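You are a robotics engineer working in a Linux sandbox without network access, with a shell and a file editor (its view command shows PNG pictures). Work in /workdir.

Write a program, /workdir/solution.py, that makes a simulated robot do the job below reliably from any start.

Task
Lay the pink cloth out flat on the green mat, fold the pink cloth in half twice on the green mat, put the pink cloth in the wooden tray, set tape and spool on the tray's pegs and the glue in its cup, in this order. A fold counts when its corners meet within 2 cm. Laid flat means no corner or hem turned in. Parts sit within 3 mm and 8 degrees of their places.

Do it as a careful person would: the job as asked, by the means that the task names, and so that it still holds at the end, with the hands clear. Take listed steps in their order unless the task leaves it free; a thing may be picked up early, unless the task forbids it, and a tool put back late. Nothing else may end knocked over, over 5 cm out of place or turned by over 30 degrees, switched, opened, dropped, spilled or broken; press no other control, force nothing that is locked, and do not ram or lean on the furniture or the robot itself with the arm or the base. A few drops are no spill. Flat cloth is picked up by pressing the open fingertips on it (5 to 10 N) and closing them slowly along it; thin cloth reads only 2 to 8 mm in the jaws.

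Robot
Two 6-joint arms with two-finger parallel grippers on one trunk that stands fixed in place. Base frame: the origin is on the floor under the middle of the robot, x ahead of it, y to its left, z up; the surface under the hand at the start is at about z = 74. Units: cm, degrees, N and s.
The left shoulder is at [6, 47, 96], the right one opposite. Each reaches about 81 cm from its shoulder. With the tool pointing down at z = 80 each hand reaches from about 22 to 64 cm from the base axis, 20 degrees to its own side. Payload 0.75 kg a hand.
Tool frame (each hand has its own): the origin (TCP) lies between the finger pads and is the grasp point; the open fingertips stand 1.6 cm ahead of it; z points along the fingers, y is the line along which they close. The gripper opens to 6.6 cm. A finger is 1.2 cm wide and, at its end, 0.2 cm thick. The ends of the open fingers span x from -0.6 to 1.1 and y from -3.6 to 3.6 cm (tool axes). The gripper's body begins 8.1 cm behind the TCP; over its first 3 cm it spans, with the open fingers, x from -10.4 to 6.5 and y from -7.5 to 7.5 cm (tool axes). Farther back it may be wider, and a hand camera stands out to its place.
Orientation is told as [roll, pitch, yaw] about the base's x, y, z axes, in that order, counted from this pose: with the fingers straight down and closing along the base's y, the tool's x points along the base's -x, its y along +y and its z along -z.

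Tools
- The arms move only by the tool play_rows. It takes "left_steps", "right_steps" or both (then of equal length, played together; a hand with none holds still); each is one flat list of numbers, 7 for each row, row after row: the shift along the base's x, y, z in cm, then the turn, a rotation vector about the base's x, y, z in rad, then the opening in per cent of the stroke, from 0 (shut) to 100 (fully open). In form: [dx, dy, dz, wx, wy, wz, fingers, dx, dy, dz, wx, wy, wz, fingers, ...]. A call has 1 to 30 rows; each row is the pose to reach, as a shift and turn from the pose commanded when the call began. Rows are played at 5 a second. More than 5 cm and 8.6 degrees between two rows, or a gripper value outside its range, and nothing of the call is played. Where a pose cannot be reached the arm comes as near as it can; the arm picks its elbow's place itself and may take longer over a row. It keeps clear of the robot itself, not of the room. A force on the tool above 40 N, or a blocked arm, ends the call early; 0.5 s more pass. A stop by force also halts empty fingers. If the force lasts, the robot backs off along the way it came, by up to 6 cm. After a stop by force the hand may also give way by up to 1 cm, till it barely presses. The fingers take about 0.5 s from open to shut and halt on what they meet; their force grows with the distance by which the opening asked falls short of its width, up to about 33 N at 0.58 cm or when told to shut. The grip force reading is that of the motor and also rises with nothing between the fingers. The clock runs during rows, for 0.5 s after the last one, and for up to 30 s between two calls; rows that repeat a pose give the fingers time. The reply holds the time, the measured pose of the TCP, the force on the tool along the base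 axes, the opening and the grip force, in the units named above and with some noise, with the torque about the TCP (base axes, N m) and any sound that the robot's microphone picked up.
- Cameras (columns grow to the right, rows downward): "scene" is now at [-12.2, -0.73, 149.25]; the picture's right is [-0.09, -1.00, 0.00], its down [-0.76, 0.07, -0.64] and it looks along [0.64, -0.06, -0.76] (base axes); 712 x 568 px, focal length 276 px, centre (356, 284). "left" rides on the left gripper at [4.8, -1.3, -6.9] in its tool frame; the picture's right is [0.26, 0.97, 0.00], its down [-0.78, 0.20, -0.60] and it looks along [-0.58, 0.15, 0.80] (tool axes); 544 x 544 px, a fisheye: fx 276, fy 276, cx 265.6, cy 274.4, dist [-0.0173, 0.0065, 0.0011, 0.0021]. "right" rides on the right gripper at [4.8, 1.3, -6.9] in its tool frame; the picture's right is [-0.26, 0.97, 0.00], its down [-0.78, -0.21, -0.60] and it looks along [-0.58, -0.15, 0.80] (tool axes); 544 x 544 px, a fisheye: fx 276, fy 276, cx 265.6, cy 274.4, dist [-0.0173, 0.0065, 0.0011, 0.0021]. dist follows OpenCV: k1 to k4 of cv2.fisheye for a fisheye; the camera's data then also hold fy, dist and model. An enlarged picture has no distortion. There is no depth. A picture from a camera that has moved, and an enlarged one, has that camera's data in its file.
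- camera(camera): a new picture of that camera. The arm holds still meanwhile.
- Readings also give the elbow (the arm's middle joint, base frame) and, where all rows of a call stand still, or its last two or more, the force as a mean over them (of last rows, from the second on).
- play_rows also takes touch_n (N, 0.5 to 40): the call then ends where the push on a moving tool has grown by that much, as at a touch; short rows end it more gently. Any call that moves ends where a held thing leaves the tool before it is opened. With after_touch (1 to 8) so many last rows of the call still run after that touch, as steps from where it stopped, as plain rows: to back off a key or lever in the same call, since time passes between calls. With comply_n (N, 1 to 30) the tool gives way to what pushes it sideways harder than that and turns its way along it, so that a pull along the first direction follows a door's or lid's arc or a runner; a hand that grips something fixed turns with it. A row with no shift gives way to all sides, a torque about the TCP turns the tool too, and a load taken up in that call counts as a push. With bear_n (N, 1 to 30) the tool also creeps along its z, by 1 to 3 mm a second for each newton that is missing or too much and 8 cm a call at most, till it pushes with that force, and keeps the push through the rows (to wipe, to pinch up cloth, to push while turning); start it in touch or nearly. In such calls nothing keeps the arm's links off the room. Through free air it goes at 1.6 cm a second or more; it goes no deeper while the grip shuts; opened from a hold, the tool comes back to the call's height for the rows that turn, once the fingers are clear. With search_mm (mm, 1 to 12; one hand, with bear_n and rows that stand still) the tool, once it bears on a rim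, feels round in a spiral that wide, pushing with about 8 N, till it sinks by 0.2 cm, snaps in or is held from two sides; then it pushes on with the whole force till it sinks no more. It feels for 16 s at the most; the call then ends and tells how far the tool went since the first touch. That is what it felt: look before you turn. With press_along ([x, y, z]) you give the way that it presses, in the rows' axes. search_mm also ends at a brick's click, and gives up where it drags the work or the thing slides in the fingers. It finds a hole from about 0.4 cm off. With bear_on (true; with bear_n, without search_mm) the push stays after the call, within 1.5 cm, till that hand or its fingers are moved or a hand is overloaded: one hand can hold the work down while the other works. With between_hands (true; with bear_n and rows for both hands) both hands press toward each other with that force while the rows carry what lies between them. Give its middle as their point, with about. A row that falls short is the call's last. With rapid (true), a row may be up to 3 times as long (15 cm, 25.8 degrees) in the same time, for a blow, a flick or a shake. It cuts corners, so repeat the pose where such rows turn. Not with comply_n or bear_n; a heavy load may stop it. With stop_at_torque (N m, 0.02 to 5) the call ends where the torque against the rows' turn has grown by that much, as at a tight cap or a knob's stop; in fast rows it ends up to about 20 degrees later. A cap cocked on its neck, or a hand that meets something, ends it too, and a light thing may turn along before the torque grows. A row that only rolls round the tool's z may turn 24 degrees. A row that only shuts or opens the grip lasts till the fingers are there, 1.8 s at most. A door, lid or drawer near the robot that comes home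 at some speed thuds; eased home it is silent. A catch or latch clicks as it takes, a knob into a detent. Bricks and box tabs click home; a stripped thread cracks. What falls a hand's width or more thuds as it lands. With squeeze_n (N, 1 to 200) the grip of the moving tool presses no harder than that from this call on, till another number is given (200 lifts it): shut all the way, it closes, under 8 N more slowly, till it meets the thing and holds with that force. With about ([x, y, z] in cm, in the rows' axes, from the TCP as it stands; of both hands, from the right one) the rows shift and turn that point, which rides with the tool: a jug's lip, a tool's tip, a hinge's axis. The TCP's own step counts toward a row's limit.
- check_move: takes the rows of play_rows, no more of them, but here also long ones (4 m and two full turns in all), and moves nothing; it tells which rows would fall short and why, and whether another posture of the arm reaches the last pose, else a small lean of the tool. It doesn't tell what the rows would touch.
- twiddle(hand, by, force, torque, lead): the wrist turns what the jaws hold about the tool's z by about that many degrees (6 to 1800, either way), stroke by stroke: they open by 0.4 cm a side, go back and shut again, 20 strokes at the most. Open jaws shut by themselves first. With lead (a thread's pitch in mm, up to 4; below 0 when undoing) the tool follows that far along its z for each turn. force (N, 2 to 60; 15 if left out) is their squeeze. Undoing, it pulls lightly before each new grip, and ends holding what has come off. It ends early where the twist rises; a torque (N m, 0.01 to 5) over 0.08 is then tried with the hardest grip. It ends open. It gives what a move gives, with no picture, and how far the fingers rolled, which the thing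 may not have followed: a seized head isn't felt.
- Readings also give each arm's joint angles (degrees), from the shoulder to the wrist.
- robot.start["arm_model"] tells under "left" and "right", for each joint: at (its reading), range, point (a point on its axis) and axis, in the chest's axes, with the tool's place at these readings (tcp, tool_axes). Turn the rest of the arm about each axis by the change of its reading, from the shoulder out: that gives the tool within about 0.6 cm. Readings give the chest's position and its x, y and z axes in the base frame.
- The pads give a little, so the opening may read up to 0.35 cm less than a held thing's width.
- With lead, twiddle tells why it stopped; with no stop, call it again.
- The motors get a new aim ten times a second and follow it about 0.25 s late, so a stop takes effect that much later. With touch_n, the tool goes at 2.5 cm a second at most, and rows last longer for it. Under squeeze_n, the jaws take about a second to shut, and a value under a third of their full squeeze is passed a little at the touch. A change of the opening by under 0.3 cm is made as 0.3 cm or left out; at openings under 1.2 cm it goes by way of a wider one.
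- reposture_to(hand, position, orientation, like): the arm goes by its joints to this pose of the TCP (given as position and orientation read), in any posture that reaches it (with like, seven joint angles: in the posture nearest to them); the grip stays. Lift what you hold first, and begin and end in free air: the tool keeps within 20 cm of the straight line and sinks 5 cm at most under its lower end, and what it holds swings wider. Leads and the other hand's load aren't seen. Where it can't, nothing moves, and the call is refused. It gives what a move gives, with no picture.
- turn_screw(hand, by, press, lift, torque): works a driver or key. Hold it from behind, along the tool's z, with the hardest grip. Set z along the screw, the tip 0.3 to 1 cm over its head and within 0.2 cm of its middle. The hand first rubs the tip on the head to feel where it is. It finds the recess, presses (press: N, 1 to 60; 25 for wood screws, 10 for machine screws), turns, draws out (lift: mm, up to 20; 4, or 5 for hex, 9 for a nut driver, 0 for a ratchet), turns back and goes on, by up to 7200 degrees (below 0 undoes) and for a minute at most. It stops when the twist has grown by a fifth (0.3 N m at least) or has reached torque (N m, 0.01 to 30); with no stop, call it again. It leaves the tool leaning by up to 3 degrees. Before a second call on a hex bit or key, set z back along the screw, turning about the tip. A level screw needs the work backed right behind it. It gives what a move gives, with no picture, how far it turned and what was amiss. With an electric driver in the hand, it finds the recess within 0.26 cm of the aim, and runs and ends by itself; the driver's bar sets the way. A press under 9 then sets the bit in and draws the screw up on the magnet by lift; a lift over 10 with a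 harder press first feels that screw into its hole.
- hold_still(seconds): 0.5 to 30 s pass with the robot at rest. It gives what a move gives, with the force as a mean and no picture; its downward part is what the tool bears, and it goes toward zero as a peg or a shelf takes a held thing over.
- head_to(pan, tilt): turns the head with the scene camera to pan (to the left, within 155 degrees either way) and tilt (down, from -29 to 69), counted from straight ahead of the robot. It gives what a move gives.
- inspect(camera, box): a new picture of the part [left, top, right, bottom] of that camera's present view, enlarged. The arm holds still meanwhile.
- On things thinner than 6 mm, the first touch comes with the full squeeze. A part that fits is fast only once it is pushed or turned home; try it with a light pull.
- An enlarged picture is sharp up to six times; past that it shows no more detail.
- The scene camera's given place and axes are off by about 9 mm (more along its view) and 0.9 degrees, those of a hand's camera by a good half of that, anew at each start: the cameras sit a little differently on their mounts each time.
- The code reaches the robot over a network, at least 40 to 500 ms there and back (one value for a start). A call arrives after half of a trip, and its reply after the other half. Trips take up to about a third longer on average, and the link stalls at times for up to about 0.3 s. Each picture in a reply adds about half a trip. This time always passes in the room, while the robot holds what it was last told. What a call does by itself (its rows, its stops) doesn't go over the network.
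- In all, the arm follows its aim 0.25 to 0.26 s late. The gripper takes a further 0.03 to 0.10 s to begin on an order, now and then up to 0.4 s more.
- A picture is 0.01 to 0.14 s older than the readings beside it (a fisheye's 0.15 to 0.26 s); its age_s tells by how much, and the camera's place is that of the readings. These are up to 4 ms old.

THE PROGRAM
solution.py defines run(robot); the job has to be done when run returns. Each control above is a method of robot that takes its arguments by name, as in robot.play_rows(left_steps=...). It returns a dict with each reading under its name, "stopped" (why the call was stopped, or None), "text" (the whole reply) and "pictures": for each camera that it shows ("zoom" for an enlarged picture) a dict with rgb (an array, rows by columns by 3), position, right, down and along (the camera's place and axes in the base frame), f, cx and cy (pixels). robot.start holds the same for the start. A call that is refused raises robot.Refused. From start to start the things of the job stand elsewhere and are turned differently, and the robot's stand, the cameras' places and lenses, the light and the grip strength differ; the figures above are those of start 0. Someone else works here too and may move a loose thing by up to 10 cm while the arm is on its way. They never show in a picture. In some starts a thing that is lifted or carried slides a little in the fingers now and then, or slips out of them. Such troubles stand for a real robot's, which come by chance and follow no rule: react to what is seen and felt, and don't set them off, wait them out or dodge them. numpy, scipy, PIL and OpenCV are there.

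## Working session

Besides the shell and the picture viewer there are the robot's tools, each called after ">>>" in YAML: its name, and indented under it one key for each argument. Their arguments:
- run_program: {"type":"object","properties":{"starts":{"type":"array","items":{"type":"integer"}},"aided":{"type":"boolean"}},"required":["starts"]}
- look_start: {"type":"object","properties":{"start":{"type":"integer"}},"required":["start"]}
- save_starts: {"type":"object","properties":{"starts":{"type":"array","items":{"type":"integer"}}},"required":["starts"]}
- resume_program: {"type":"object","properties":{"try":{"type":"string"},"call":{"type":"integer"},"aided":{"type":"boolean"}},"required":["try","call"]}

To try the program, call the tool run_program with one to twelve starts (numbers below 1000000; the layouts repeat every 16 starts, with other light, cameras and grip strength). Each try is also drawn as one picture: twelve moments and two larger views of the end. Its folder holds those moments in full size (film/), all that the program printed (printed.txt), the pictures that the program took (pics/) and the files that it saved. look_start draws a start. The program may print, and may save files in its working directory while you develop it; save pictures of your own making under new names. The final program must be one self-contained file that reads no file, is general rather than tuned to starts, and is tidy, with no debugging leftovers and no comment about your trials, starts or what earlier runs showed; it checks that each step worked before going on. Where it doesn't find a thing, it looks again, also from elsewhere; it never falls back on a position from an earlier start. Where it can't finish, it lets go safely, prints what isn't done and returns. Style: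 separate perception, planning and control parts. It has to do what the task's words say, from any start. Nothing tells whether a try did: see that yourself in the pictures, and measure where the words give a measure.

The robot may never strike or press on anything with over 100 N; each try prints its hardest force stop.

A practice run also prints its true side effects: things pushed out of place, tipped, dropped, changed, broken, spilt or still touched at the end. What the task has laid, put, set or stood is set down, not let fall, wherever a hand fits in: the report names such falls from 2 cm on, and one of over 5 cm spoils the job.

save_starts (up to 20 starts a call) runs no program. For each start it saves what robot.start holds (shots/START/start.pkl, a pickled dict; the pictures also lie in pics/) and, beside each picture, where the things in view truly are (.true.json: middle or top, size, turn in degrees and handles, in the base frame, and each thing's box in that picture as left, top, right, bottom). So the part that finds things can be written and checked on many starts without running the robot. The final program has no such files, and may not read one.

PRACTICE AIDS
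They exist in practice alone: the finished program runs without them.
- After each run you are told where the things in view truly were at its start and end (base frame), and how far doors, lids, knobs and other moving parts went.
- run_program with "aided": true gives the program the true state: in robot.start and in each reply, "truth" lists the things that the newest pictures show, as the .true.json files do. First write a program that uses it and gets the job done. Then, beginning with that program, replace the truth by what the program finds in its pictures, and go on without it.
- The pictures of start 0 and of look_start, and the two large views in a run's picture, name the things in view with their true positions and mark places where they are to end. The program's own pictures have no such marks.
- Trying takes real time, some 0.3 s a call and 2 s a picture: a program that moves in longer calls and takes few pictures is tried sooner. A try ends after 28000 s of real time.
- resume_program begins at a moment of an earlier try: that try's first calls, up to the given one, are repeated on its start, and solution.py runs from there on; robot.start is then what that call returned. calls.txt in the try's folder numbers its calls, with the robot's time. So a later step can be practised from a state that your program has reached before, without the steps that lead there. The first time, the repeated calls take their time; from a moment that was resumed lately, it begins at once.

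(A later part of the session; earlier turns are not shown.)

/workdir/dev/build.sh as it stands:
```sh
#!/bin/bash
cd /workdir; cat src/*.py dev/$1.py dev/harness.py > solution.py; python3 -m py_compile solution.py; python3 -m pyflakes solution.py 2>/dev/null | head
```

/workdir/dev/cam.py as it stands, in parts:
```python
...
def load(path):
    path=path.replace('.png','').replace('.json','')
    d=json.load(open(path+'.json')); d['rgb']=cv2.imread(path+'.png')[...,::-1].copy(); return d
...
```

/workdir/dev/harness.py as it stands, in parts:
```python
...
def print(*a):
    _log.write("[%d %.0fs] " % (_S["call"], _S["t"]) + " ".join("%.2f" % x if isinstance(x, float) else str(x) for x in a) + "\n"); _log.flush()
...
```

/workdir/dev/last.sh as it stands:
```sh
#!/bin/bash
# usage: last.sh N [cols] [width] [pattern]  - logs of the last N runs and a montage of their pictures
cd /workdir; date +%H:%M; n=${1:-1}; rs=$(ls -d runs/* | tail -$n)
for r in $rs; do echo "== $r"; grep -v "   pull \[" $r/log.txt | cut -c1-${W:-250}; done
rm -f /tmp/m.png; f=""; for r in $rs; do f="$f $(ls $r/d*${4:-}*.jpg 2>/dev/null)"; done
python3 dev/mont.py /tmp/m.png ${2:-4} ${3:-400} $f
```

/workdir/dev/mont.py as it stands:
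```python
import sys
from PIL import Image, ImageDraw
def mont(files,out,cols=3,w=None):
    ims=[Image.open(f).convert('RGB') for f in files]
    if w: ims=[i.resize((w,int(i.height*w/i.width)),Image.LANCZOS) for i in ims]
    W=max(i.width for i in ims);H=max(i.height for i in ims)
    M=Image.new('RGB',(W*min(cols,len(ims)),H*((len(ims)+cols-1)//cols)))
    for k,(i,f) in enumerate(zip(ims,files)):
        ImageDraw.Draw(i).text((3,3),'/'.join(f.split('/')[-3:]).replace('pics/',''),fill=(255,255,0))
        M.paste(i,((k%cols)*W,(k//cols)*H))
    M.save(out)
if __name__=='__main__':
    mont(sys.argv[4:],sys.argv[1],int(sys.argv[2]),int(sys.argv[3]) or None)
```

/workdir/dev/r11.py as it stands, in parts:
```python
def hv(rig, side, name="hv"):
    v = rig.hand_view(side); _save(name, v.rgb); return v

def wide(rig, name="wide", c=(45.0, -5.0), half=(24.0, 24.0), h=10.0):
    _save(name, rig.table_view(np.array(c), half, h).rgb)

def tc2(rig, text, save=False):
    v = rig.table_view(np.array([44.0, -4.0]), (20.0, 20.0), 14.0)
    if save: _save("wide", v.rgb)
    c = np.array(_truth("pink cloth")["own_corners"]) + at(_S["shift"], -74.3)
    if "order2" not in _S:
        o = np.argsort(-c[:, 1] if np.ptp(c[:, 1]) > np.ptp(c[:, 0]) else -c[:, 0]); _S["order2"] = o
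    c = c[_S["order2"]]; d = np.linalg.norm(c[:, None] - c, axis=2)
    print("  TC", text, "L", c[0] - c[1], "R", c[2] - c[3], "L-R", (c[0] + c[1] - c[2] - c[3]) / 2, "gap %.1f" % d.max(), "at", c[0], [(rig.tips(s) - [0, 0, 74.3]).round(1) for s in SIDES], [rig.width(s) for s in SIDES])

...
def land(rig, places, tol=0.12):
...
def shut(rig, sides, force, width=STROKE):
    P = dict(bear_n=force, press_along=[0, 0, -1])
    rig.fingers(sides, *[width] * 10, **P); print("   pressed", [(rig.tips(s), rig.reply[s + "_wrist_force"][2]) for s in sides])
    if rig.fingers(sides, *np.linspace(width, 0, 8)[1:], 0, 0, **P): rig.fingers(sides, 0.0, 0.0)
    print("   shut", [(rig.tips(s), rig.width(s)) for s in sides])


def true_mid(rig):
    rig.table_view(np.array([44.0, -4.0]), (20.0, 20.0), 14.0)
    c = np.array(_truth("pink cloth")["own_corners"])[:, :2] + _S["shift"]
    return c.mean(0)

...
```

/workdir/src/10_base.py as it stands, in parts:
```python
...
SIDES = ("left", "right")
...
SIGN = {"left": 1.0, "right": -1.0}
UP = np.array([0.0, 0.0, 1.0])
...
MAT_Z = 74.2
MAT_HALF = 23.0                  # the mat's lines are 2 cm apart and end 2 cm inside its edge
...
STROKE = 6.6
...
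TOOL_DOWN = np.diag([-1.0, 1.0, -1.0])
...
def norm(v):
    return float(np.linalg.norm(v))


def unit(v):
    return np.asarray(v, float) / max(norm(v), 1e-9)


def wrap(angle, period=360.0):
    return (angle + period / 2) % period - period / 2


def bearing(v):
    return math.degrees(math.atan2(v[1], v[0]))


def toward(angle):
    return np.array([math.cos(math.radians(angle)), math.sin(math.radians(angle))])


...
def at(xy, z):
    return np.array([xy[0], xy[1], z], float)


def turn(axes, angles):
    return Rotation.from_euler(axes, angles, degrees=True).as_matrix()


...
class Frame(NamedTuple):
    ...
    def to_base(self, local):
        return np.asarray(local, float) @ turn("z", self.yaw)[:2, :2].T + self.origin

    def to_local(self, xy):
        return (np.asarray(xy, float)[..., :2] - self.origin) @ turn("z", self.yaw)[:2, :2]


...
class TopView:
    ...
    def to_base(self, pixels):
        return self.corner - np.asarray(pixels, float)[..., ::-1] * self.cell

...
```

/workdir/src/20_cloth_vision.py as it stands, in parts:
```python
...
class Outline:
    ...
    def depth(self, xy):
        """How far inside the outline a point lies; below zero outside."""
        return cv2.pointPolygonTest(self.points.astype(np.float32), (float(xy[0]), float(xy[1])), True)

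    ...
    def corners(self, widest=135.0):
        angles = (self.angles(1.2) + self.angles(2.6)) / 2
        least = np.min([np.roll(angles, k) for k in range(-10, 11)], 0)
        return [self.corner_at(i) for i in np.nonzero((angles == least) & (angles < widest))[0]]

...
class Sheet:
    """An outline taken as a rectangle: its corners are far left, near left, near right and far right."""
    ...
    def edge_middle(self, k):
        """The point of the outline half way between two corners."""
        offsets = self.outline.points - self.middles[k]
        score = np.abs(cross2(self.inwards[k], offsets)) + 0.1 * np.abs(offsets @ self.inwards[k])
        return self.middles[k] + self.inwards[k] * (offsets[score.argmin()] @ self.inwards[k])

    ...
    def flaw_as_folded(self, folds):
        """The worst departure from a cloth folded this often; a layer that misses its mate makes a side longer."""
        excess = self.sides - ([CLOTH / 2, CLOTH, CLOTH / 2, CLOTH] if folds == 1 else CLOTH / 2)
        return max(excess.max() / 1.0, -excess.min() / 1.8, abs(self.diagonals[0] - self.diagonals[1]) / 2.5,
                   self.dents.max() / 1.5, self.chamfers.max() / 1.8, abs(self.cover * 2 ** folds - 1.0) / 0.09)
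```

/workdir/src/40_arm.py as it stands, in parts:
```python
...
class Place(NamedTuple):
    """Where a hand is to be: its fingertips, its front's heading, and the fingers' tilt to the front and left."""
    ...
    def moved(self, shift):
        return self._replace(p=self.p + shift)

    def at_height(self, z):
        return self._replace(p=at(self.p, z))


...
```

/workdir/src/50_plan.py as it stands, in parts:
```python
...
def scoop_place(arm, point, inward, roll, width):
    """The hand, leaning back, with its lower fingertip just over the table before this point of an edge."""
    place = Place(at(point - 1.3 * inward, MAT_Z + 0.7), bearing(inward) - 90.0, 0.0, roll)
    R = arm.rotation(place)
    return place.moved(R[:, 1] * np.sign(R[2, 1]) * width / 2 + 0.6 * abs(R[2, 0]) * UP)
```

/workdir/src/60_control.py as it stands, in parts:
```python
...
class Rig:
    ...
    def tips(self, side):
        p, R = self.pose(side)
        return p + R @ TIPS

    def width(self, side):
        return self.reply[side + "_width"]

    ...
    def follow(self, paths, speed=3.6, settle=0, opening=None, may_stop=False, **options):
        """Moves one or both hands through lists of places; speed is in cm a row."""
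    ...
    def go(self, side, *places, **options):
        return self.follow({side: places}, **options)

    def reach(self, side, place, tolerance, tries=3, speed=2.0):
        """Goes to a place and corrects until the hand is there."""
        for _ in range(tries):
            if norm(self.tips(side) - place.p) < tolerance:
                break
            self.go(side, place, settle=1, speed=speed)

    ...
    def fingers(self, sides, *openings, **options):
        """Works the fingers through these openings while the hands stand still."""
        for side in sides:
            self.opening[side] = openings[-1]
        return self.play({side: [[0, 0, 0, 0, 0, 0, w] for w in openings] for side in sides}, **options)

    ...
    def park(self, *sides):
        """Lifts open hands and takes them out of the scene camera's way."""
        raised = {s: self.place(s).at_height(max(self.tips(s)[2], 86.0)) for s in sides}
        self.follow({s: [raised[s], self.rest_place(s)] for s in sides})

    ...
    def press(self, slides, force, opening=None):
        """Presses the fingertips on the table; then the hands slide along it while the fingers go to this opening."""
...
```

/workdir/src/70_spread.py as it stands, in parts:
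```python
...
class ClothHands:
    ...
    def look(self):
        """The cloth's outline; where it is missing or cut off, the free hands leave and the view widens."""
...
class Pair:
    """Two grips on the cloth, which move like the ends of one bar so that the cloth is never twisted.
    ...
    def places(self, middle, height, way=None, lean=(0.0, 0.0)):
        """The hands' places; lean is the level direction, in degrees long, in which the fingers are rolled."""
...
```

View /tmp/m.png

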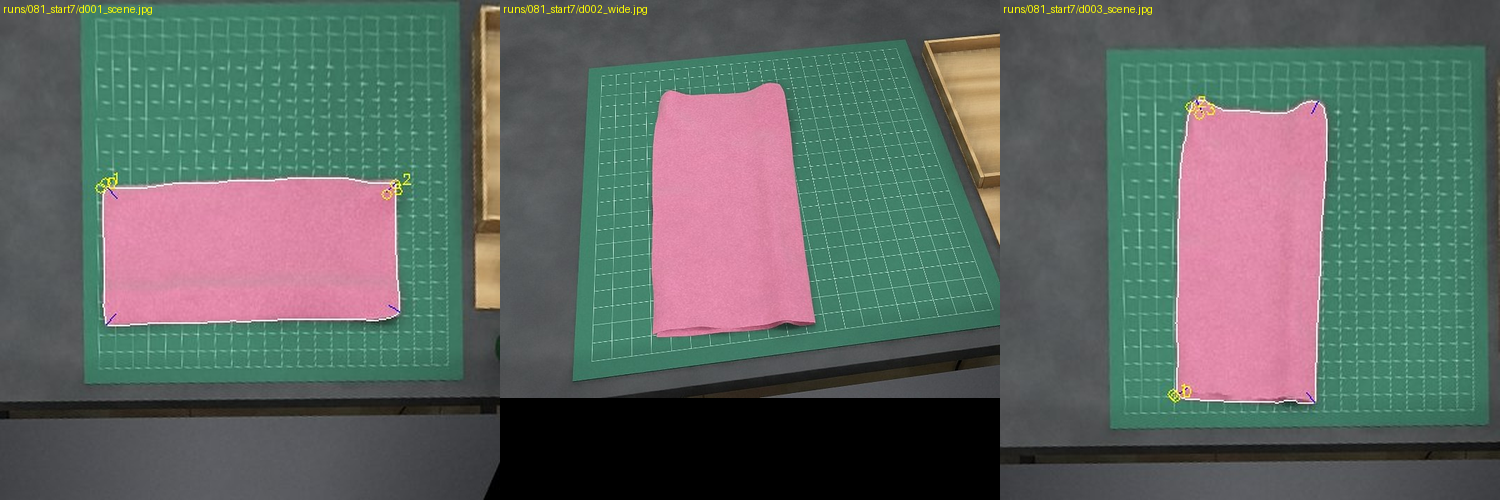

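```bash
cd /workdir; cat >> dev/r11.py <<'E'

def f2(w, h=6.0, push=3.2, inset=1.6, force=4.0, regrip=True, stretch=0.8, roll=45.0, low=1.5, h2=5.0, H=14.0, drag=0.5, inm=1.5, tilt=22.0, gap=0.6, first="scoop"):
    rig = w.rig; sh = Sheet(w.look(), rig.mat); along = unit(sh.middles[0] - sh.middles[2]); along = toward(bearing(sh.corners[0] + sh.corners[3] - sh.corners[1] - sh.corners[2]) + 90.0)
    t = true_mid(rig); side = toward(bearing(along) - 90.0); C = sh.corners.mean(0); print("mid error", (C - t) @ side); C = C - ((C - t) @ side) * side
    M, N = (C + ((sh.edge_middle(k) - C) @ along) * along for k in (2, 0)); tc2(rig, "strip"); print("M", M, "N", N)
    def tip(xy, heading, tilt):
        return Place(at(xy, MAT_Z) - turn("ZY", [heading, -tilt]) @ TOOL_DOWN @ [0.55 * np.clip(tilt / 6.0, -1.0, 1.0), 0.0, 0.0], heading, tilt)
    def grab(s, place):
        rig.go(s, place.moved(7 * UP), place.moved(2.5 * UP), opening=STROKE)
        land(rig, {s: place.moved(gap * UP)}); hv(rig, s)
        if force: shut(rig, [s], force)
        elif rig.fingers([s], *np.linspace(5.5, 0.0, 6), 0.0): rig.fingers([s], 0.0, 0.0)
    if first == "scoop":
        place = scoop_place(rig.arms["right"], M, along, 30.0, 3.5)
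        rig.go("right", place.moved(8.0 * UP), place, opening=3.5, settle=2); rig.reach("right", place, 0.2, tries=2)
        rig.press({"right": push * along}, 2.0)
        if rig.fingers(["right"], 2.0, 1.0, 0.0, 0.0): rig.fingers(["right"], 0.0, 0.0)
    else: grab("right", tip(M + 0.5 * along, bearing(along), tilt))
    print("grip", rig.tips("right")[:2] - M)
    rig.go("right", rig.place("right").at_height(MAT_Z + h).moved(at(-1.5 * along, 0)), speed=1.5, settle=2); tc2(rig, "tent", True)
    now = Sheet(w.look(), rig.mat); N2 = now.edge_middle(0); print("N moved", N2 - N); N = N + ((N2 - N) @ along) * along
    grab("left", tip(N - inset * along, bearing(-along), tilt)); tc2(rig, "held", True)
    if regrip:
        rig.follow({"left": [rig.place("left").at_height(MAT_Z + h2)], "right": [rig.place("right").at_height(MAT_Z + 2.0)]}, speed=1.5)
        rig.fingers(["right"], 3.0)
        rig.go("right", rig.place("right").moved(at(-4.0 * along, 0.5)), rig.place("right").moved(at(-8.0 * along, 9)), speed=1.5)
        g = rig.tips("left")[:2] - along * math.sqrt((16.8 - inset - inm) ** 2 - (h2 + 1) ** 2)
        rig.go("right", tip(g, bearing(along), tilt).moved(at(-7.0 * along, 9)), opening=STROKE); tc2(rig, "tent2", True)
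        grab("right", tip(g, bearing(along), tilt)); tc2(rig, "held2")
    scooped = first == "scoop" and not regrip
    pair = Pair(rig); pair.tilts = {s: rig.aim[s].tilt for s in SIDES}
    pair.span = norm(rig.tips("left") - rig.tips("right")) + stretch
    extra = (45.0 if scooped else 0.0) * toward(pair.way)
    def P(m, z, way, lean=np.zeros(2), up=2.5 if scooped else 0.0):
        a, b = pair.places(m, z, way, lean), pair.places(m, z + up, way, lean + extra)
        if scooped: b["right"] = b["right"]._replace(tilt=0.8 * norm(lean))
        return {"right": b["right"], "left": a["left"]}
    pair.follow(P(pair.middle, 9.0, pair.way), P(pair.middle, H + 4.0, pair.way), speed=2.5, settle=3); tc2(rig, "hang", True)
    way = pair.square; back = toward(way - 90.0); end = np.array([43.0, -5.0]) - back * 7.25; lean = roll * back
    pair.follow(P(end + (H + drag) * back, H + 3.0, way), speed=2.5, settle=3)
    pts = [(H + drag - (H + 0.5) * math.sin(a), 1.0 + (H - 0.5) * math.cos(a), a / 1.37) for a in (0.0, 0.35, 0.7, 1.05, 1.37)]
    pair.follow(*[P(end + d * back, z, way, lean * u) for d, z, u in pts], P(end, low, way, lean, 0.0), speed=2.0, settle=1); tc2(rig, "end", True)
    rig.fingers(SIDES, 2.5)
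    if scooped: rig.go("right", rig.place("right").moved(at(-4.0 * toward(way), 0.5)), speed=1.0)
    pair.follow(*[{s: rig.place(s).moved(at(-2.5 * back, rise)) for s in SIDES} for rise in (2.5, 8.0)], speed=1.5)
    rig.park(*SIDES); tc2(rig, "free", True); Sheet(w.look(), rig.mat).flaw_as_folded(2)
E
sed -i 's/"L-R", (c\[0\] + c\[1\] - c\[2\] - c\[3\]) \/ 2/"A-B", (c[0] + c[1] - c[2] - c[3]) \/ 2/' dev/r11.py
dev/build.sh r11; printf 'f2(w)\nf2(w,regrip=False)\n' > dev/queue
```

```text
(no output)
```

>>> resume_program:
  try: "081_start7"
  call: 104
  aided: true

```text
start 7: the program ran to its end; ended at 293 s after 39 calls; force stops 0; side effects: none; picture: runs/082_start7/film.png
truly, at the start (base frame, cm): pink cloth middle [47.5, 32.1, 76.5], its own corners [[36.7, 33.5, 74.3], [43.6, 27.7, 74.1], [43.6, 23.8, 74.6], [50.9, 37.3, 74.1]], 20% lying open; green mat top [49.0, -10.0, 74.2], turned -90.0 degrees; wooden tray top [56.0, -47.0, 74.5], turned -90.0 degrees; narrow green tape roll middle [29.9, -39.7, 74.8], turned -175.0 degrees; copper wire spool middle [30.6, -46.9, 76.0], turned 172.0 degrees; small white glue bottle middle [30.0, -54.9, 78.7], turned -167.0 degrees; wooden tray middle [51.5, -47.0, 75.7], turned -90.0 degrees
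truly, at the end (base frame, cm): pink cloth middle [39.1, -6.8, 74.9], its own corners [[47.7, 0.7, 74.3], [44.6, -0.4, 74.2], [44.9, 4.1, 74.3], [47.8, 0.3, 75.5]], 28% lying open; green mat top [49.0, -10.0, 74.2], turned -90.0 degrees; wooden tray top [56.0, -47.0, 74.5], turned -90.0 degrees; narrow green tape roll middle [29.9, -39.7, 74.8], turned -175.0 degrees; copper wire spool middle [30.6, -46.9, 76.0], turned 172.0 degrees; small white glue bottle middle [30.0, -54.9, 78.7], turned -167.0 degrees; wooden tray middle [51.5, -47.0, 75.7], turned -90.0 degrees
```

>>> resume_program:
  try: "081_start7"
  call: 104
  aided: true

```text
start 7: the program ran to its end; ended at 270 s after 29 calls; force stops 0; side effects: none; picture: runs/083_start7/film.png
truly, at the start (base frame, cm): pink cloth middle [47.5, 32.1, 76.5], its own corners [[36.7, 33.5, 74.3], [43.6, 27.7, 74.1], [43.6, 23.8, 74.6], [50.9, 37.3, 74.1]], 20% lying open; green mat top [49.0, -10.0, 74.2], turned -90.0 degrees; wooden tray top [56.0, -47.0, 74.5], turned -90.0 degrees; narrow green tape roll middle [29.9, -39.7, 74.8], turned -175.0 degrees; copper wire spool middle [30.6, -46.9, 76.0], turned 172.0 degrees; small white glue bottle middle [30.0, -54.9, 78.7], turned -167.0 degrees; wooden tray middle [51.5, -47.0, 75.7], turned -90.0 degrees
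truly, at the end (base frame, cm): pink cloth middle [39.0, -7.5, 75.6], its own corners [[47.0, -1.7, 74.3], [42.8, -1.2, 74.3], [47.4, 0.9, 74.3], [48.2, -2.5, 75.5]], 23% lying open; green mat top [49.0, -10.0, 74.2], turned -90.0 degrees; wooden tray top [56.0, -47.0, 74.5], turned -90.0 degrees; narrow green tape roll middle [29.9, -39.7, 74.8], turned -175.0 degrees; copper wire spool middle [30.6, -46.9, 76.0], turned 172.0 degrees; small white glue bottle middle [30.0, -54.9, 78.7], turned -167.0 degrees; wooden tray middle [51.5, -47.0, 75.7], turned -90.0 degrees
```

```bash
cd /workdir; W=230 dev/last.sh 2 6 330 | grep -v "look d"
```

```text
00:21
== runs/082_start7
[1 217s] f2(w)
[3 217s] mid error -0.08
[4 217s]   TC strip L [ 1.   1.1 -0.7] R [0.3 0.4 0. ] A-B [34.25 -2.45  0.75] gap 34.9 at [64.15  4.79  0.4 ] [array([32.2, 43.1, 28.3]), array([ 32.5, -43.4,  28.4])] [0.0, 0.0]
[4 217s] M [ 45.91 -10.76] N [46.56  6.26]
[8 229s]     pressed [('right', array([46.23, -7.05, 75.33]), [-6.6, -4.8, 6.9])]
[9 231s] grip [0.2 3.8]
[11 233s]   TC tent L [ 0.9  1.3 -0.4] R [0.5 0.2 0. ] A-B [32.7  -2.15  0.7 ] gap 33.4 at [62.75  2.69  0.5 ] [array([32.2, 43.1, 28.5]), array([45.8, -8.9,  4.5])] [0.0, 0.26]
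[12 233s] N moved [-0.44 -2.73]
[14 239s]    land {'left': array([0.01, 0.01, 0.05])}
[16 242s]    pressed [(array([46.56,  1.15, 74.57]), 7.2)]
[17 251s]    shut [(array([46.55,  0.77, 74.56]), 0.29)]
[18 251s]   TC held L [-3.9  3.2 -1.1] R [1.6 0.3 0. ] A-B [26.45 -1.15  0.55] gap 29.3 at [56.85  5.49  0.  ] [array([46.6,  0.8,  0.3]), array([45.8, -8.9,  4.8])] [0.29, 0.26]
[23 260s]   TC tent2 L [-3.7  3.3 -1.1] R [1.7 0.1 0. ] A-B [25.2  -1.2   0.55] gap 28.1 at [56.65  6.19  0.  ] [array([46.4,  1. ,  3.6]), array([ 45.9, -17.7,   9.2])] [0.29, 6.6]
[25 264s]    land {'right': array([ 0.1 ,  0.14, -0.02])}
[27 267s]    pressed [(array([ 46.34, -10.35,  74.62]), 7.1)]
[28 275s]    shut [(array([ 46.36, -10.16,  74.63]), 0.29)]
[29 275s]   TC held2 L [-3.6  3.4 -1.1] R [1.7 0.4 0. ] A-B [24.85  0.6   0.55] gap 27.5 at [56.75  6.39  0.  ] [array([46.8,  1.2,  4. ]), array([ 46.4, -10.2,   0.3])] [0.29, 0.29]
[31 279s]   TC hang L [-2.   3.9  3.5] R [ 0.2 -0.5  2. ] A-B [1.5  1.7  1.55] gap 5.6 at [46.45  5.09  5.8 ] [array([46.7,  1.5, 17.7]), array([ 46.2, -11.3,  17. ])] [0.29, 0.23]
[34 285s]   TC end L [-3.1  3.9 -1.2] R [-3.1 -1.1 -0.1] A-B [0.1  2.   0.65] gap 5.1 at [44.35  5.99  0.  ] [array([36.6,  2.4,  2.9]), array([ 37.1, -12.8,   2. ])] [0.29, 0.21]
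[38 292s]   TC free L [-2.9  3.8 -1.2] R [-3.1 -1.1 -0.1] A-B [0.2  2.05 0.65] gap 4.9 at [44.55  5.99  0.  ] [array([32.6, 42.5, 28.8]), array([ 32.1, -42. ,  28. ])] [2.47, 2.5]
[39 292s]   folded? 2 flaw 2.39 cover 0.269 sides [18.97 17.81 17.83 19.89] diag [26.83 25.8 ] dents [0.34 0.09 0.6  1.7 ] cham [2.88 0.37 1.03 0.6 ] ext 19.8 TRUE gap 4.9 rel [[18.7, 0.1, 0.0], [15.6, -1.0, -0.1], [15.9, 3.5, 0.0
[39 292s] real time 242
== runs/083_start7
[1 217s] f2(w,regrip=False)
[3 217s] mid error -0.09
[4 217s]   TC strip L [ 1.   1.1 -0.7] R [0.3 0.4 0. ] A-B [34.25 -2.45  0.75] gap 34.9 at [64.15  4.79  0.4 ] [array([32.2, 43.1, 28.3]), array([ 32.5, -43.4,  28.4])] [0.0, 0.0]
[4 217s] M [ 45.93 -10.77] N [46.56  6.26]
[8 229s]     pressed [('right', array([46.23, -7.35, 75.27]), [-10.0, -8.7, 9.0])]
[9 231s] grip [0.17 3.78]
[11 233s]   TC tent L [ 1.   1.3 -0.4] R [0.6 0.2 0. ] A-B [32.9  -1.85  0.7 ] gap 33.7 at [62.75  2.79  0.5 ] [array([32.2, 43.1, 28.5]), array([45.7, -8.9,  4.4])] [0.0, 0.26]
[12 233s] N moved [-0.79 -2.7 ]
[14 239s]    land {'left': array([ 0.06, -0.05,  0.11])}
[16 242s]    pressed [(array([46.66,  1.09, 74.56]), 7.4)]
[17 250s]    shut [(array([46.6 ,  0.78, 74.55]), 0.29)]
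[18 250s]   TC held L [-0.5  1.3 -1.1] R [1.7 0.3 0. ] A-B [28.   -1.6   0.55] gap 29.2 at [60.05  3.99  0.  ] [array([46.6,  0.8,  0.2]), array([45.8, -9. ,  4.8])] [0.29, 0.26]
[20 253s]   TC hang L [-0.4  1.9  1. ] R [0.  0.6 1.7] A-B [ 4.3  -0.35  0.45] gap 4.9 at [48.95 -0.71  3.2 ] [array([46.5,  1.6, 16.5]), array([46. , -9.3, 20.3])] [0.29, 0.26]
[23 260s]   TC end L [-0.8  3.3 -1.2] R [-4.3  0.5  0. ] A-B [2.95 0.6  0.6 ] gap 5.8 at [47.05  2.69  0.  ] [array([34.9,  0.5,  2.1]), array([ 35.7, -10.4,   2.4])] [0.29, 0.26]
[28 270s]   TC free L [-0.8  3.4 -1.2] R [-4.2  0.5  0. ] A-B [2.9  0.65 0.6 ] gap 5.7 at [47.05  2.79  0.  ] [array([33. , 42.8, 28.6]), array([ 32.8, -42.7,  28. ])] [2.47, 2.55]
[29 270s]   folded? 2 flaw 1.48 cover 0.217 sides [15.65 17.79 17.71 15.  ] diag [25.03 21.52] dents [0.26 0.08 1.11 0.26] cham [ 1.11  1.    2.28 -0.16] ext 17.5 TRUE gap 5.7 rel [[14.1, -2.5, 0.0], [9.9, -2.0, 0.0], [14.5, 0.1, 
[29 270s] real time 168
```

View /tmp/m.png

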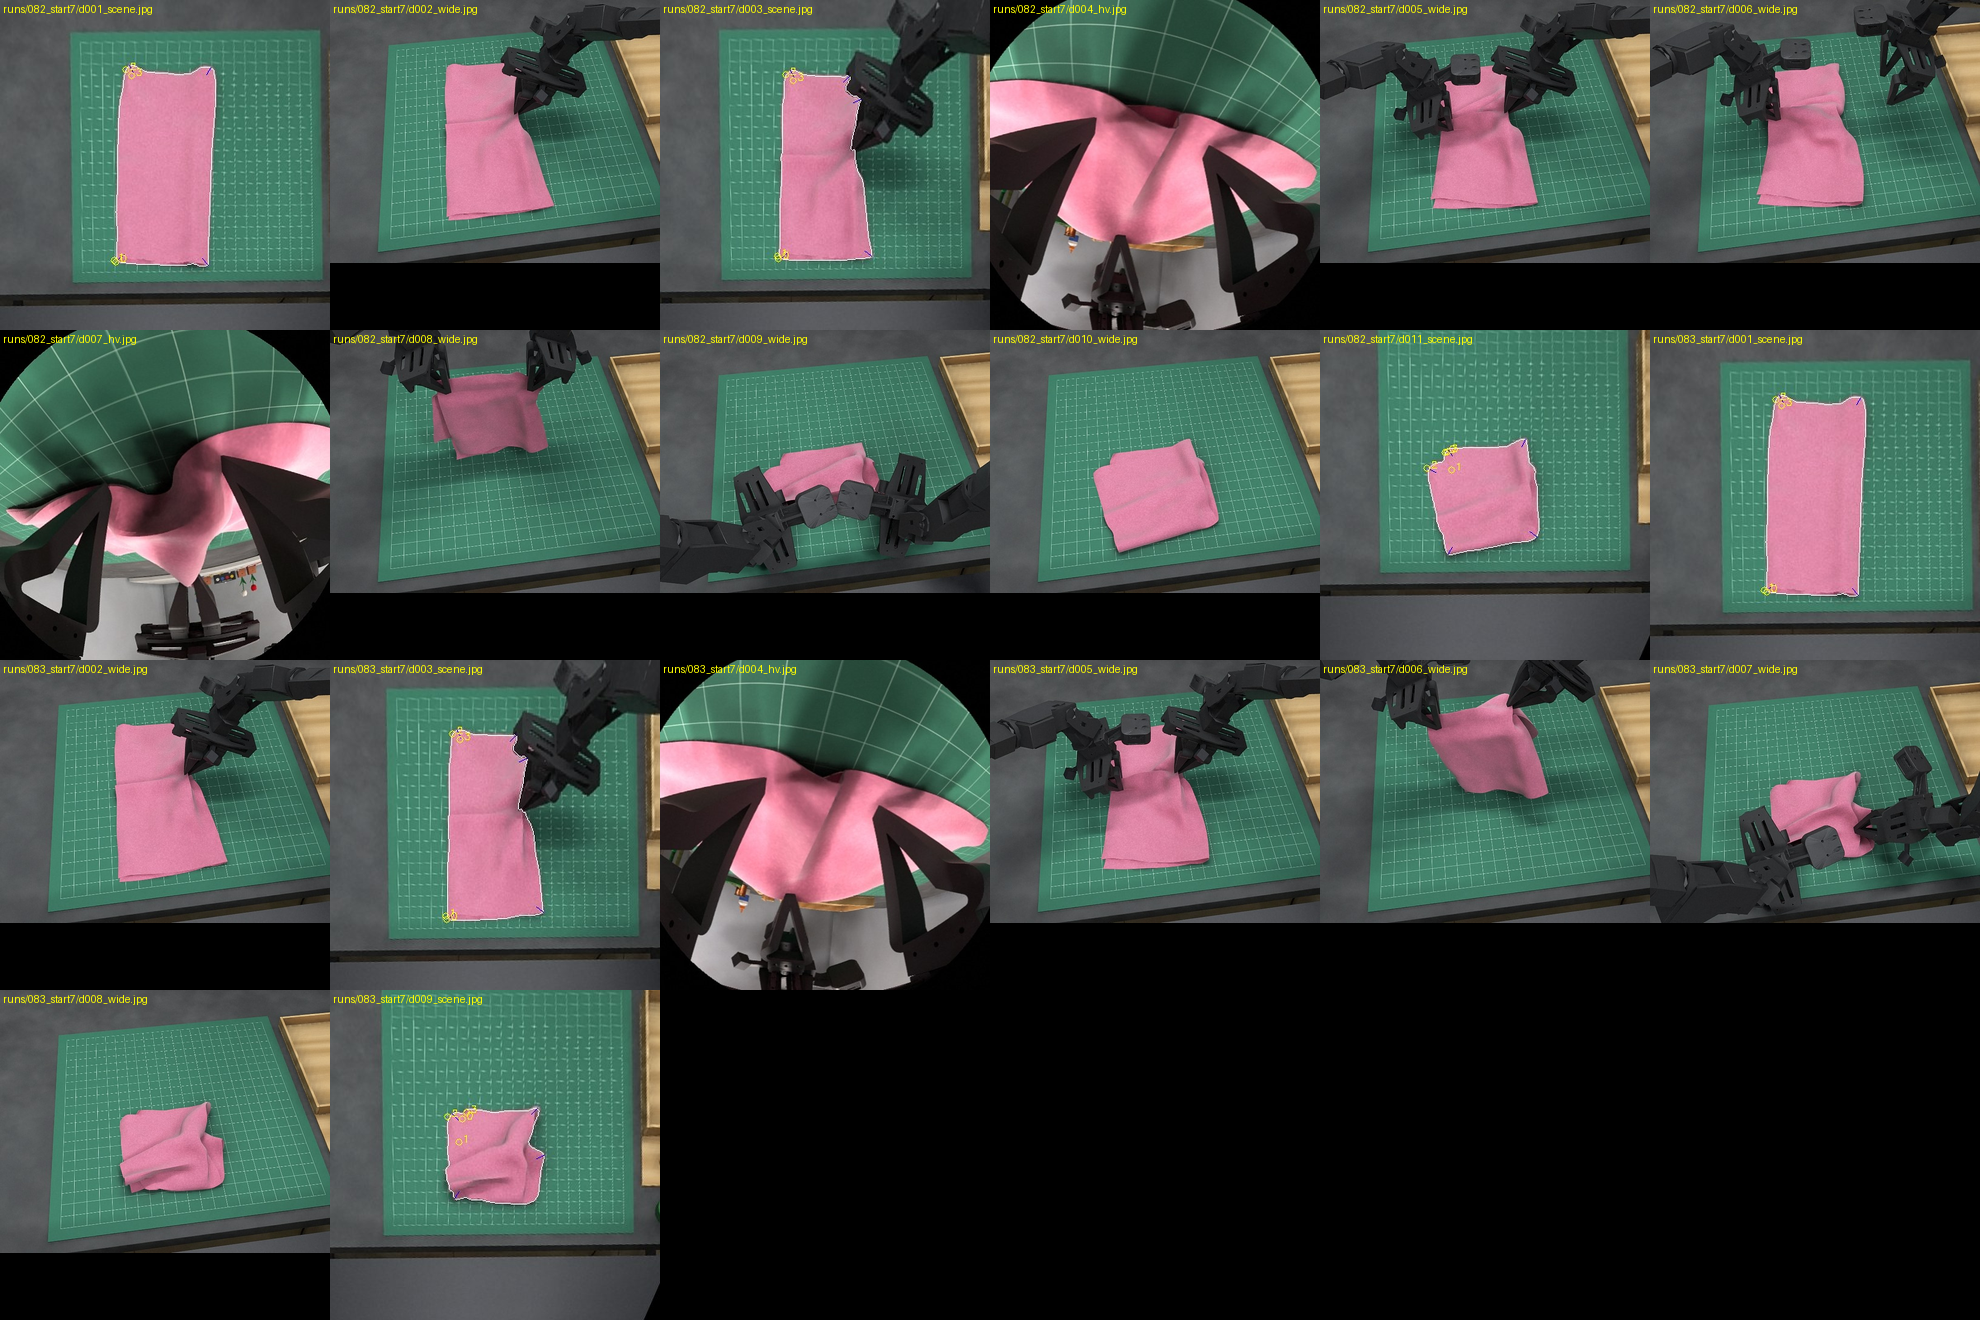

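```bash
cd /workdir; cat >> dev/r11.py <<'E'

def scoop(rig, side, point, inward, roll=40.0, push=3.4, flip=False, width=3.5):
    place = scoop_place(rig.arms[side], point, inward, roll, width)
    if flip: place = place._replace(heading=place.heading + 180.0, roll=-roll)
    rig.go(side, rig.place(side).at_height(max(rig.tips(side)[2], MAT_Z + 9)), place.moved(8.0 * UP), place, opening=width, settle=2); rig.reach(side, place, 0.3, tries=1)
    rig.press({side: push * inward}, 2.0)
    if rig.fingers([side], 2.0, 1.0, 0.0, 0.0): rig.fingers([side], 0.0, 0.0)
    print("scooped", rig.tips(side) - at(point, MAT_Z), rig.width(side))

def shapes(w, ds):
    rig = w.rig
    for d, moves in ds:
        rig.park(*SIDES); sh = Sheet(w.look(), rig.mat); u = unit(sh.corners[3] - sh.corners[2]); n = sh.inwards[2]
        scoop(rig, "right", sh.corners[2] + d * u, n); g = rig.place("right")
        eye = Place(at(sh.corners[1] + 5.0 * n + 3.0 * u, MAT_Z + 5.0), -90.0, 45.0)
        rig.go("left", eye.moved(8 * UP), eye, opening=STROKE)
        for m in moves:
            rig.go("right", g.moved(m), speed=1.5, settle=2); tc2(rig, "lift", False); wide(rig, "w", (36.0, -2.0), (12.0, 14.0), 8.0); hv(rig, "left")
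        rig.go("right", g.moved(0.3 * UP), speed=1.5); rig.fingers(["right"], 3.0); rig.go("right", g.moved(at(-5.0 * n, 0.5)), g.moved(at(-5.0 * n, 8)))
    rig.park(*SIDES); tc2(rig, "end", True)
E
dev/build.sh r11; printf 'shapes(w,[(9,[[0,0,4],[0,0,8]]),(6,[[0,0,4],[0,0,8]]),(3,[[0,0,6],[0,3,12]])])\n' > dev/queue
python3 - <<'E'
import pickle,numpy as np
s=pickle.load(open('/workdir/shots/0/start.pkl','rb'))
for k in('left','right'): print(k,s['arm_model'][k]['range'],s['arm_model'][k]['at'])
E
```

```text
left [[-175.0, 175.0], [-104.0, 70.0], [0.0, 0.0], [2.0, 178.0], [-175.0, 175.0], [-105.0, 126.0], [-175.0, 175.0]] [55.32, 32.06, 0.0, 61.58, 0.08, 87.39, 54.94]
right [[-175.0, 175.0], [-104.0, 70.0], [0.0, 0.0], [2.0, 178.0], [-175.0, 175.0], [-105.0, 126.0], [-175.0, 175.0]] [10.32, 4.6, 0.0, 84.24, -0.11, 92.06, 10.2]
```

>>> resume_program:
  try: "081_start7"
  call: 104
  aided: true

```text
start 7: the program ran to its end; ended at 326 s after 56 calls; force stops 0; side effects: none; picture: runs/084_start7/film.png
truly, at the start (base frame, cm): pink cloth middle [47.5, 32.1, 76.5], its own corners [[36.7, 33.5, 74.3], [43.6, 27.7, 74.1], [43.6, 23.8, 74.6], [50.9, 37.3, 74.1]], 20% lying open; green mat top [49.0, -10.0, 74.2], turned -90.0 degrees; wooden tray top [56.0, -47.0, 74.5], turned -90.0 degrees; narrow green tape roll middle [29.9, -39.7, 74.8], turned -175.0 degrees; copper wire spool middle [30.6, -46.9, 76.0], turned 172.0 degrees; small white glue bottle middle [30.0, -54.9, 78.7], turned -167.0 degrees; wooden tray middle [51.5, -47.0, 75.7], turned -90.0 degrees
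truly, at the end (base frame, cm): pink cloth middle [44.1, -5.7, 75.0], its own corners [[27.5, -4.5, 74.3], [29.2, -3.6, 74.3], [60.8, 0.1, 74.8], [59.6, -1.0, 75.2]], 37% lying open; green mat top [49.0, -10.0, 74.2], turned -90.0 degrees; wooden tray top [56.0, -47.0, 74.5], turned -90.0 degrees; narrow green tape roll middle [29.9, -39.7, 74.8], turned -175.0 degrees; copper wire spool middle [30.6, -46.9, 76.0], turned 172.0 degrees; small white glue bottle middle [30.0, -54.9, 78.7], turned -167.0 degrees; wooden tray middle [51.5, -47.0, 75.7], turned -90.0 degrees
```

```bash
cd /workdir; W=200 dev/last.sh 1 5 380 | grep -v "look d"
```

```text
00:28
== runs/084_start7
[1 217s] shapes(w,[(9,[[0,0,4],[0,0,8]]),(6,[[0,0,4],[0,0,8]]),(3,[[0,0,6],[0,3,12]])])
[5 228s]     pressed [('right', array([37.95, -7.09, 75.65]), [-3.9, -3.1, 7.0])]
[6 234s] scooped [0.26 3.49 1.21] 0.31
[9 240s]   TC lift L [ 0.9  1.2 -0.5] R [0.4 0.  0. ] A-B [34.55 -1.2   0.75] gap 35.2 at [63.25  4.29  0.5 ] [array([31.7, 11.6,  5.1]), array([37.5, -7.4,  4.8])] [6.6, 0.31]
[13 243s]   TC lift L [ 1.   1.2 -0.4] R [0.4 0.2 0. ] A-B [33.6  2.9  0.8] gap 34.5 at [62.05  3.29  0.6 ] [array([31.7, 11.6,  5. ]), array([37.9, -6.8,  9.3])] [6.6, 0.31]
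[23 263s]     pressed [('right', array([36.71, -7.1 , 75.69]), [-1.8, -3.5, 5.8])]
[24 270s] scooped [0.42 3.39 1.26] 0.26
[27 276s]   TC lift L [ 1.   1.2 -0.5] R [0.5 0.9 0. ] A-B [34.05  3.15  0.75] gap 35.1 at [61.65  3.29  0.5 ] [array([30. ,  5.3,  4.1]), array([36.1, -7.1,  4.8])] [6.6, 0.26]
[31 278s]   TC lift L [ 0.9  1.3 -0.5] R [-0.4  3.   0. ] A-B [31.85  7.95  0.75] gap 33.7 at [60.95  3.39  0.5 ] [array([30. ,  5.3,  4. ]), array([37.1, -7.1,  9.1])] [6.6, 0.26]
[41 299s]     pressed [('right', array([33.45, -5.58, 75.72]), [-3.1, -4.5, 5.0])]
[42 306s] scooped [1.14 3.63 1.34] 0.34
[45 312s]   TC lift L [ 1.   1.3 -0.4] R [1.4 1.9 0. ] A-B [31.   0.5  0.7] gap 32.3 at [60.95  3.39  0.5 ] [array([30.7,  2.4,  4.5]), array([33. , -5.9,  5.8])] [6.6, 0.26]
[49 316s]   TC lift L [ 1.1  1.1 -0.4] R [ 1.6  1.4 -0.3] A-B [32.25  0.85 -3.15] gap 33.8 at [60.45  1.99  0.5 ] [array([30.7,  2.5,  4.4]), array([33. , -2.4, 13.1])] [6.6, 0.26]
[56 326s]   TC end L [ 1.2  1.1 -0.4] R [1.7 0.9 0. ] A-B [31.85  3.6   0.7 ] gap 33.6 at [60.45  1.99  0.5 ] [array([33.2, 42.8, 28.3]), array([ 32.4, -43.2,  28.1])] [6.6, 3.04]
[56 326s] real time 259
```

View /tmp/m.png

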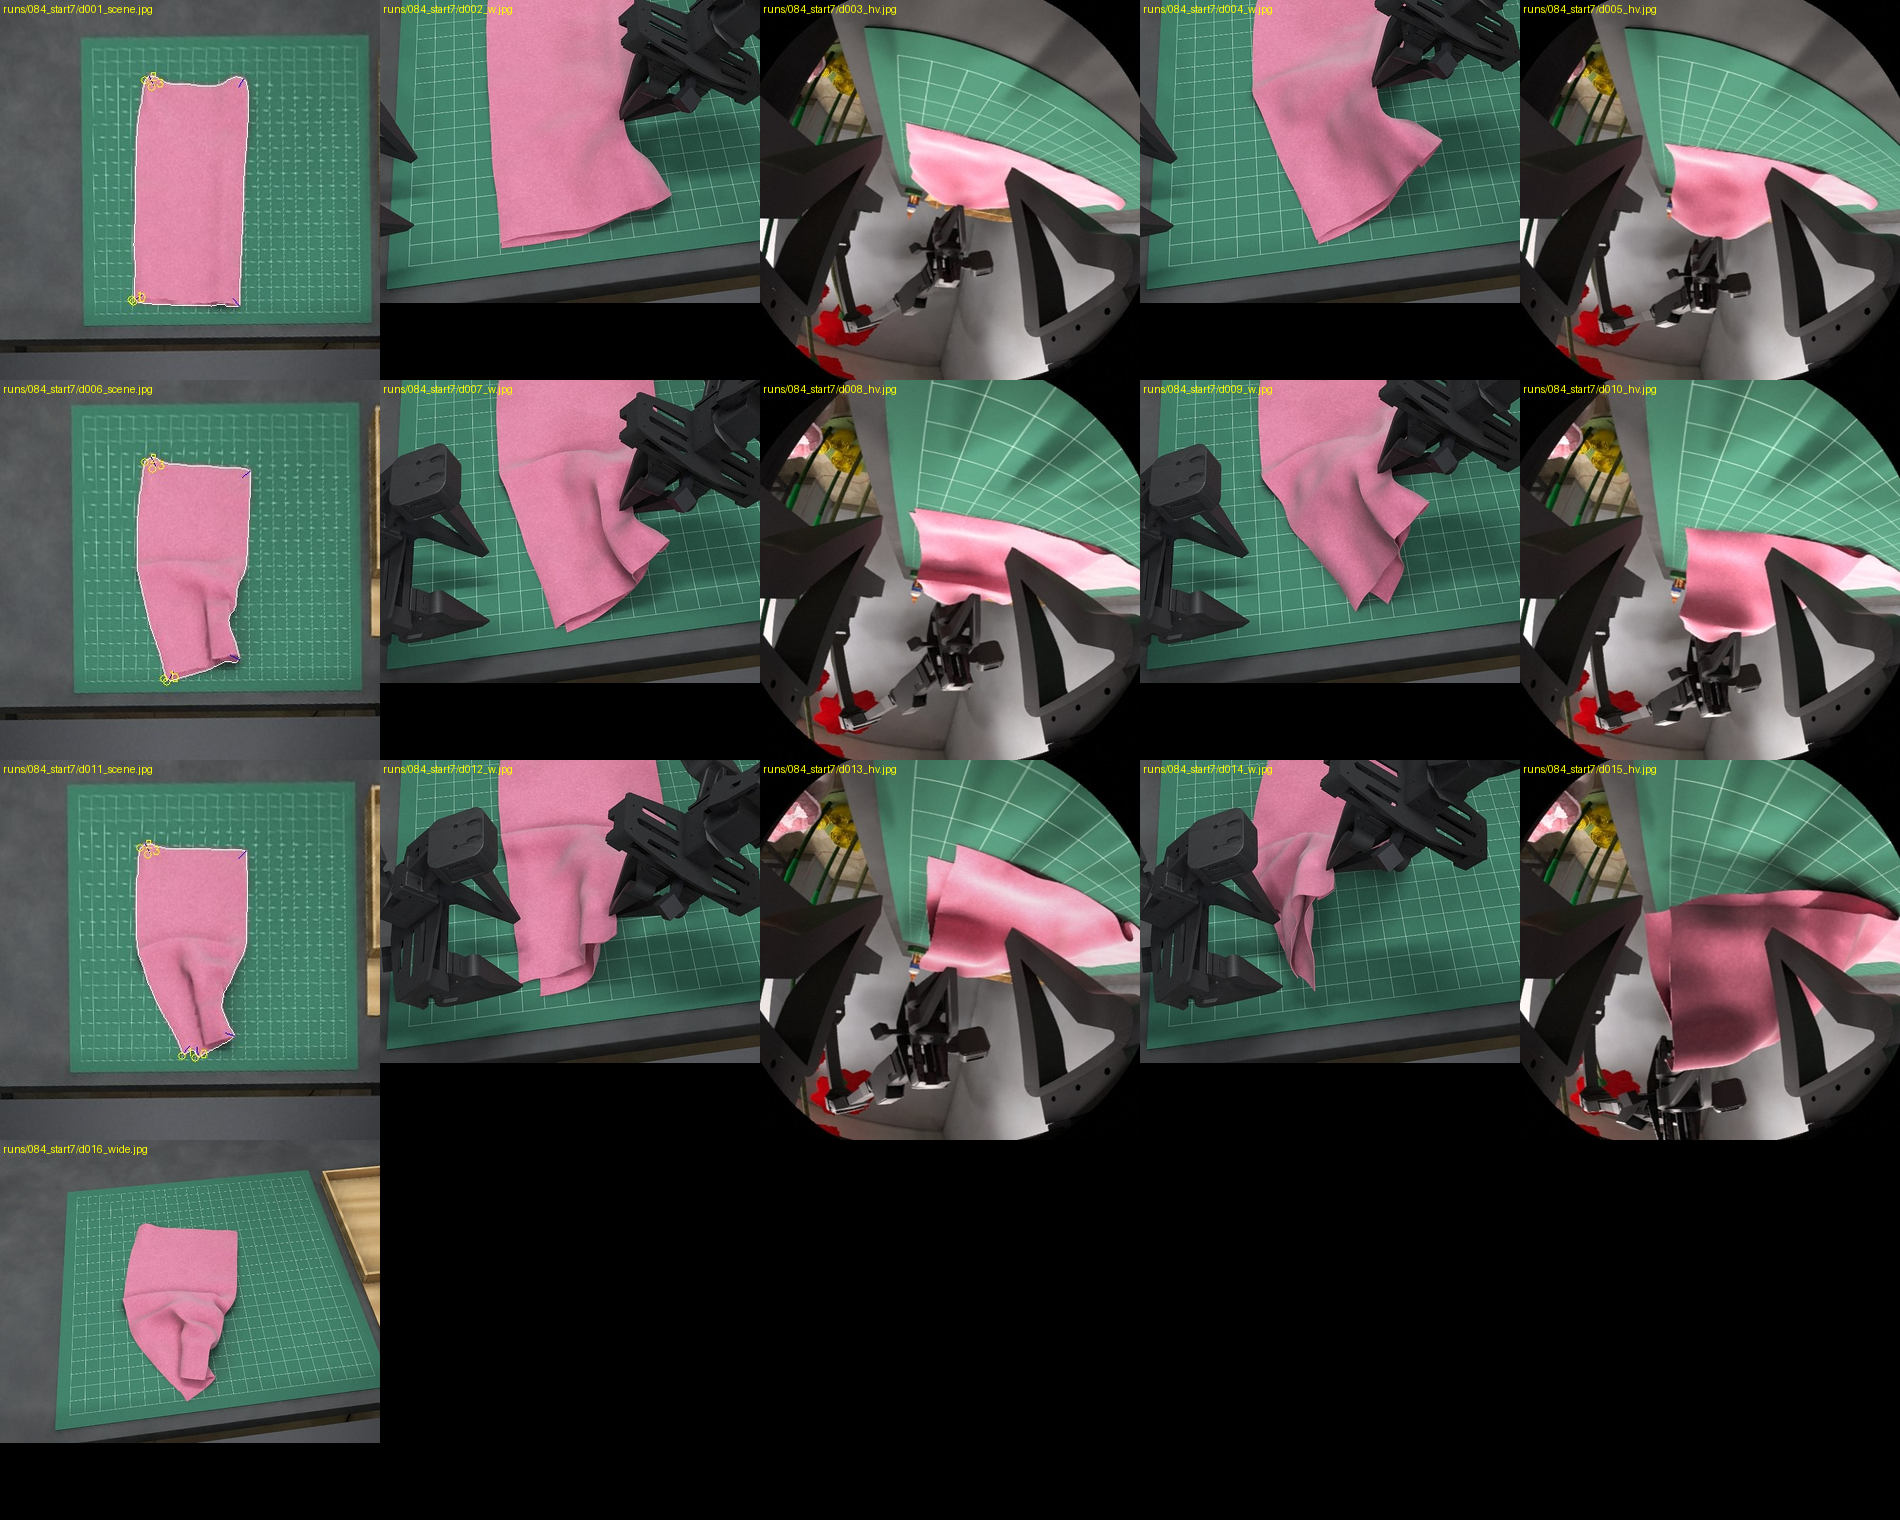

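```bash
cd /workdir; cat >> dev/r11.py <<'E'

def over(w, hang=2.2, x=45.5, half=11.0):
    rig = w.rig; sh = Sheet(w.look(), rig.mat)
    C = sh.corners.mean(0); way = bearing(sh.middles[1] - sh.middles[3]); end = 180.0 + rig.mat.yaw; way = end + wrap(way - end)
    goal = rig.mat.to_base([rig.mat.to_local([x, 0])[0], MAT_HALF + hang - (sh.sides[1] + sh.sides[3]) / 4])
    def P(u, z):
        c, a = C + u * (np.array(goal) - C), way + u * (end - way)
        return {s: Place(at(c + SIGN[s] * (half + 0.3 * u) * toward(a), z), a - 90.0 - (170.0 if s == "left" else 0.0)) for s in SIDES}
    rig.follow({s: [P(0, MAT_Z + 8)[s], P(0, MAT_Z + 0.9)[s]] for s in SIDES}, opening=0.0, settle=1)
    B = dict(bear_n=2.0, press_along=[0, 0, -1])
    rig.fingers(SIDES, *[0.0] * 8, **B); z = {s: rig.tips(s)[2] for s in SIDES}
    rig.follow({s: [P(u, z[s])[s] for u in (0.5, 1.0)] for s in SIDES}, speed=1.0, **B)
    rig.park(*SIDES); tc2(rig, "shifted", True); sh = Sheet(w.look(), rig.mat); print(rig.mat.to_local(sh.corners))

def under(w, tests):
    rig = w.rig
    for d, roll, width, push, pin in tests:
        rig.park(*SIDES); sh = Sheet(w.look(), rig.mat); u = unit(sh.corners[0] - sh.corners[1]); n = sh.inwards[0]
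        point = sh.corners[1] + d * u; point = point - sh.outline.depth(point) * n; print("overhang", rig.mat.to_local(point)[1] - MAT_HALF)
        if pin:
            p = Place(at(point + 14.0 * n, MAT_Z + 0.9), 0.0, 0.0, 25.0); rig.go("right", p.moved(8 * UP), p, opening=0.0); rig.fingers(["right"], *[0.0] * 8, bear_n=4.0, press_along=[0, 0, -1], bear_on=True)
        place = scoop_place(rig.arms["left"], point, n, roll, width); place = place.moved([0, 0, -0.2])
        rig.go("left", place.moved(8.0 * UP), place, opening=width, settle=2); rig.reach("left", place, 0.2, tries=2)
        rig.press({"left": push * n}, 2.0); hv(rig, "left"); wide(rig, "w", point, (9.0, 11.0), 5.0)
        rig.fingers(["left"], 0.0); print("shut", rig.width("left"), rig.tips("left") - at(point, MAT_Z)); hv(rig, "left")
        g = rig.place("left"); rig.go("left", g.moved(3 * UP), speed=1.5, settle=1, may_stop=True); tc2(rig, "lift"); hv(rig, "left"); wide(rig, "w", point, (9.0, 11.0), 5.0)
        rig.go("left", g.moved(at(-0.5 * n, -0.5)), speed=1.5); rig.fingers(["left"], 2.0); rig.go("left", g.moved(at(-5.0 * n, 0.0)), g.moved(at(-5.0 * n, 8)))
    rig.park(*SIDES); tc2(rig, "end", True)
E
dev/build.sh r11; printf 'over(w),under(w,[(2.5,45,3.5,2.8,False)])\n' > dev/queue
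```

```text
(no output)
```

>>> resume_program:
  try: "081_start7"
  call: 104
  aided: true

```text
start 7: the program ran to its end; ended at 269 s after 29 calls; force stops 0; side effects: none; picture: runs/085_start7/film.png
truly, at the start (base frame, cm): pink cloth middle [47.5, 32.1, 76.5], its own corners [[36.7, 33.5, 74.3], [43.6, 27.7, 74.1], [43.6, 23.8, 74.6], [50.9, 37.3, 74.1]], 20% lying open; green mat top [49.0, -10.0, 74.2], turned -90.0 degrees; wooden tray top [56.0, -47.0, 74.5], turned -90.0 degrees; narrow green tape roll middle [29.9, -39.7, 74.8], turned -175.0 degrees; copper wire spool middle [30.6, -46.9, 76.0], turned 172.0 degrees; small white glue bottle middle [30.0, -54.9, 78.7], turned -167.0 degrees; wooden tray middle [51.5, -47.0, 75.7], turned -90.0 degrees
truly, at the end (base frame, cm): pink cloth middle [46.5, 6.1, 74.5], its own corners [[28.5, 14.1, 74.2], [29.0, 14.7, 74.1], [64.0, 14.1, 74.8], [63.1, 12.9, 75.4]], 50% lying open; green mat top [49.0, -10.0, 74.2], turned -90.0 degrees; wooden tray top [56.0, -47.0, 74.5], turned -90.0 degrees; narrow green tape roll middle [29.9, -39.7, 74.8], turned -175.0 degrees; copper wire spool middle [30.6, -46.9, 76.0], turned 172.0 degrees; small white glue bottle middle [30.0, -54.9, 78.7], turned -167.0 degrees; wooden tray middle [51.5, -47.0, 75.7], turned -90.0 degrees
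```

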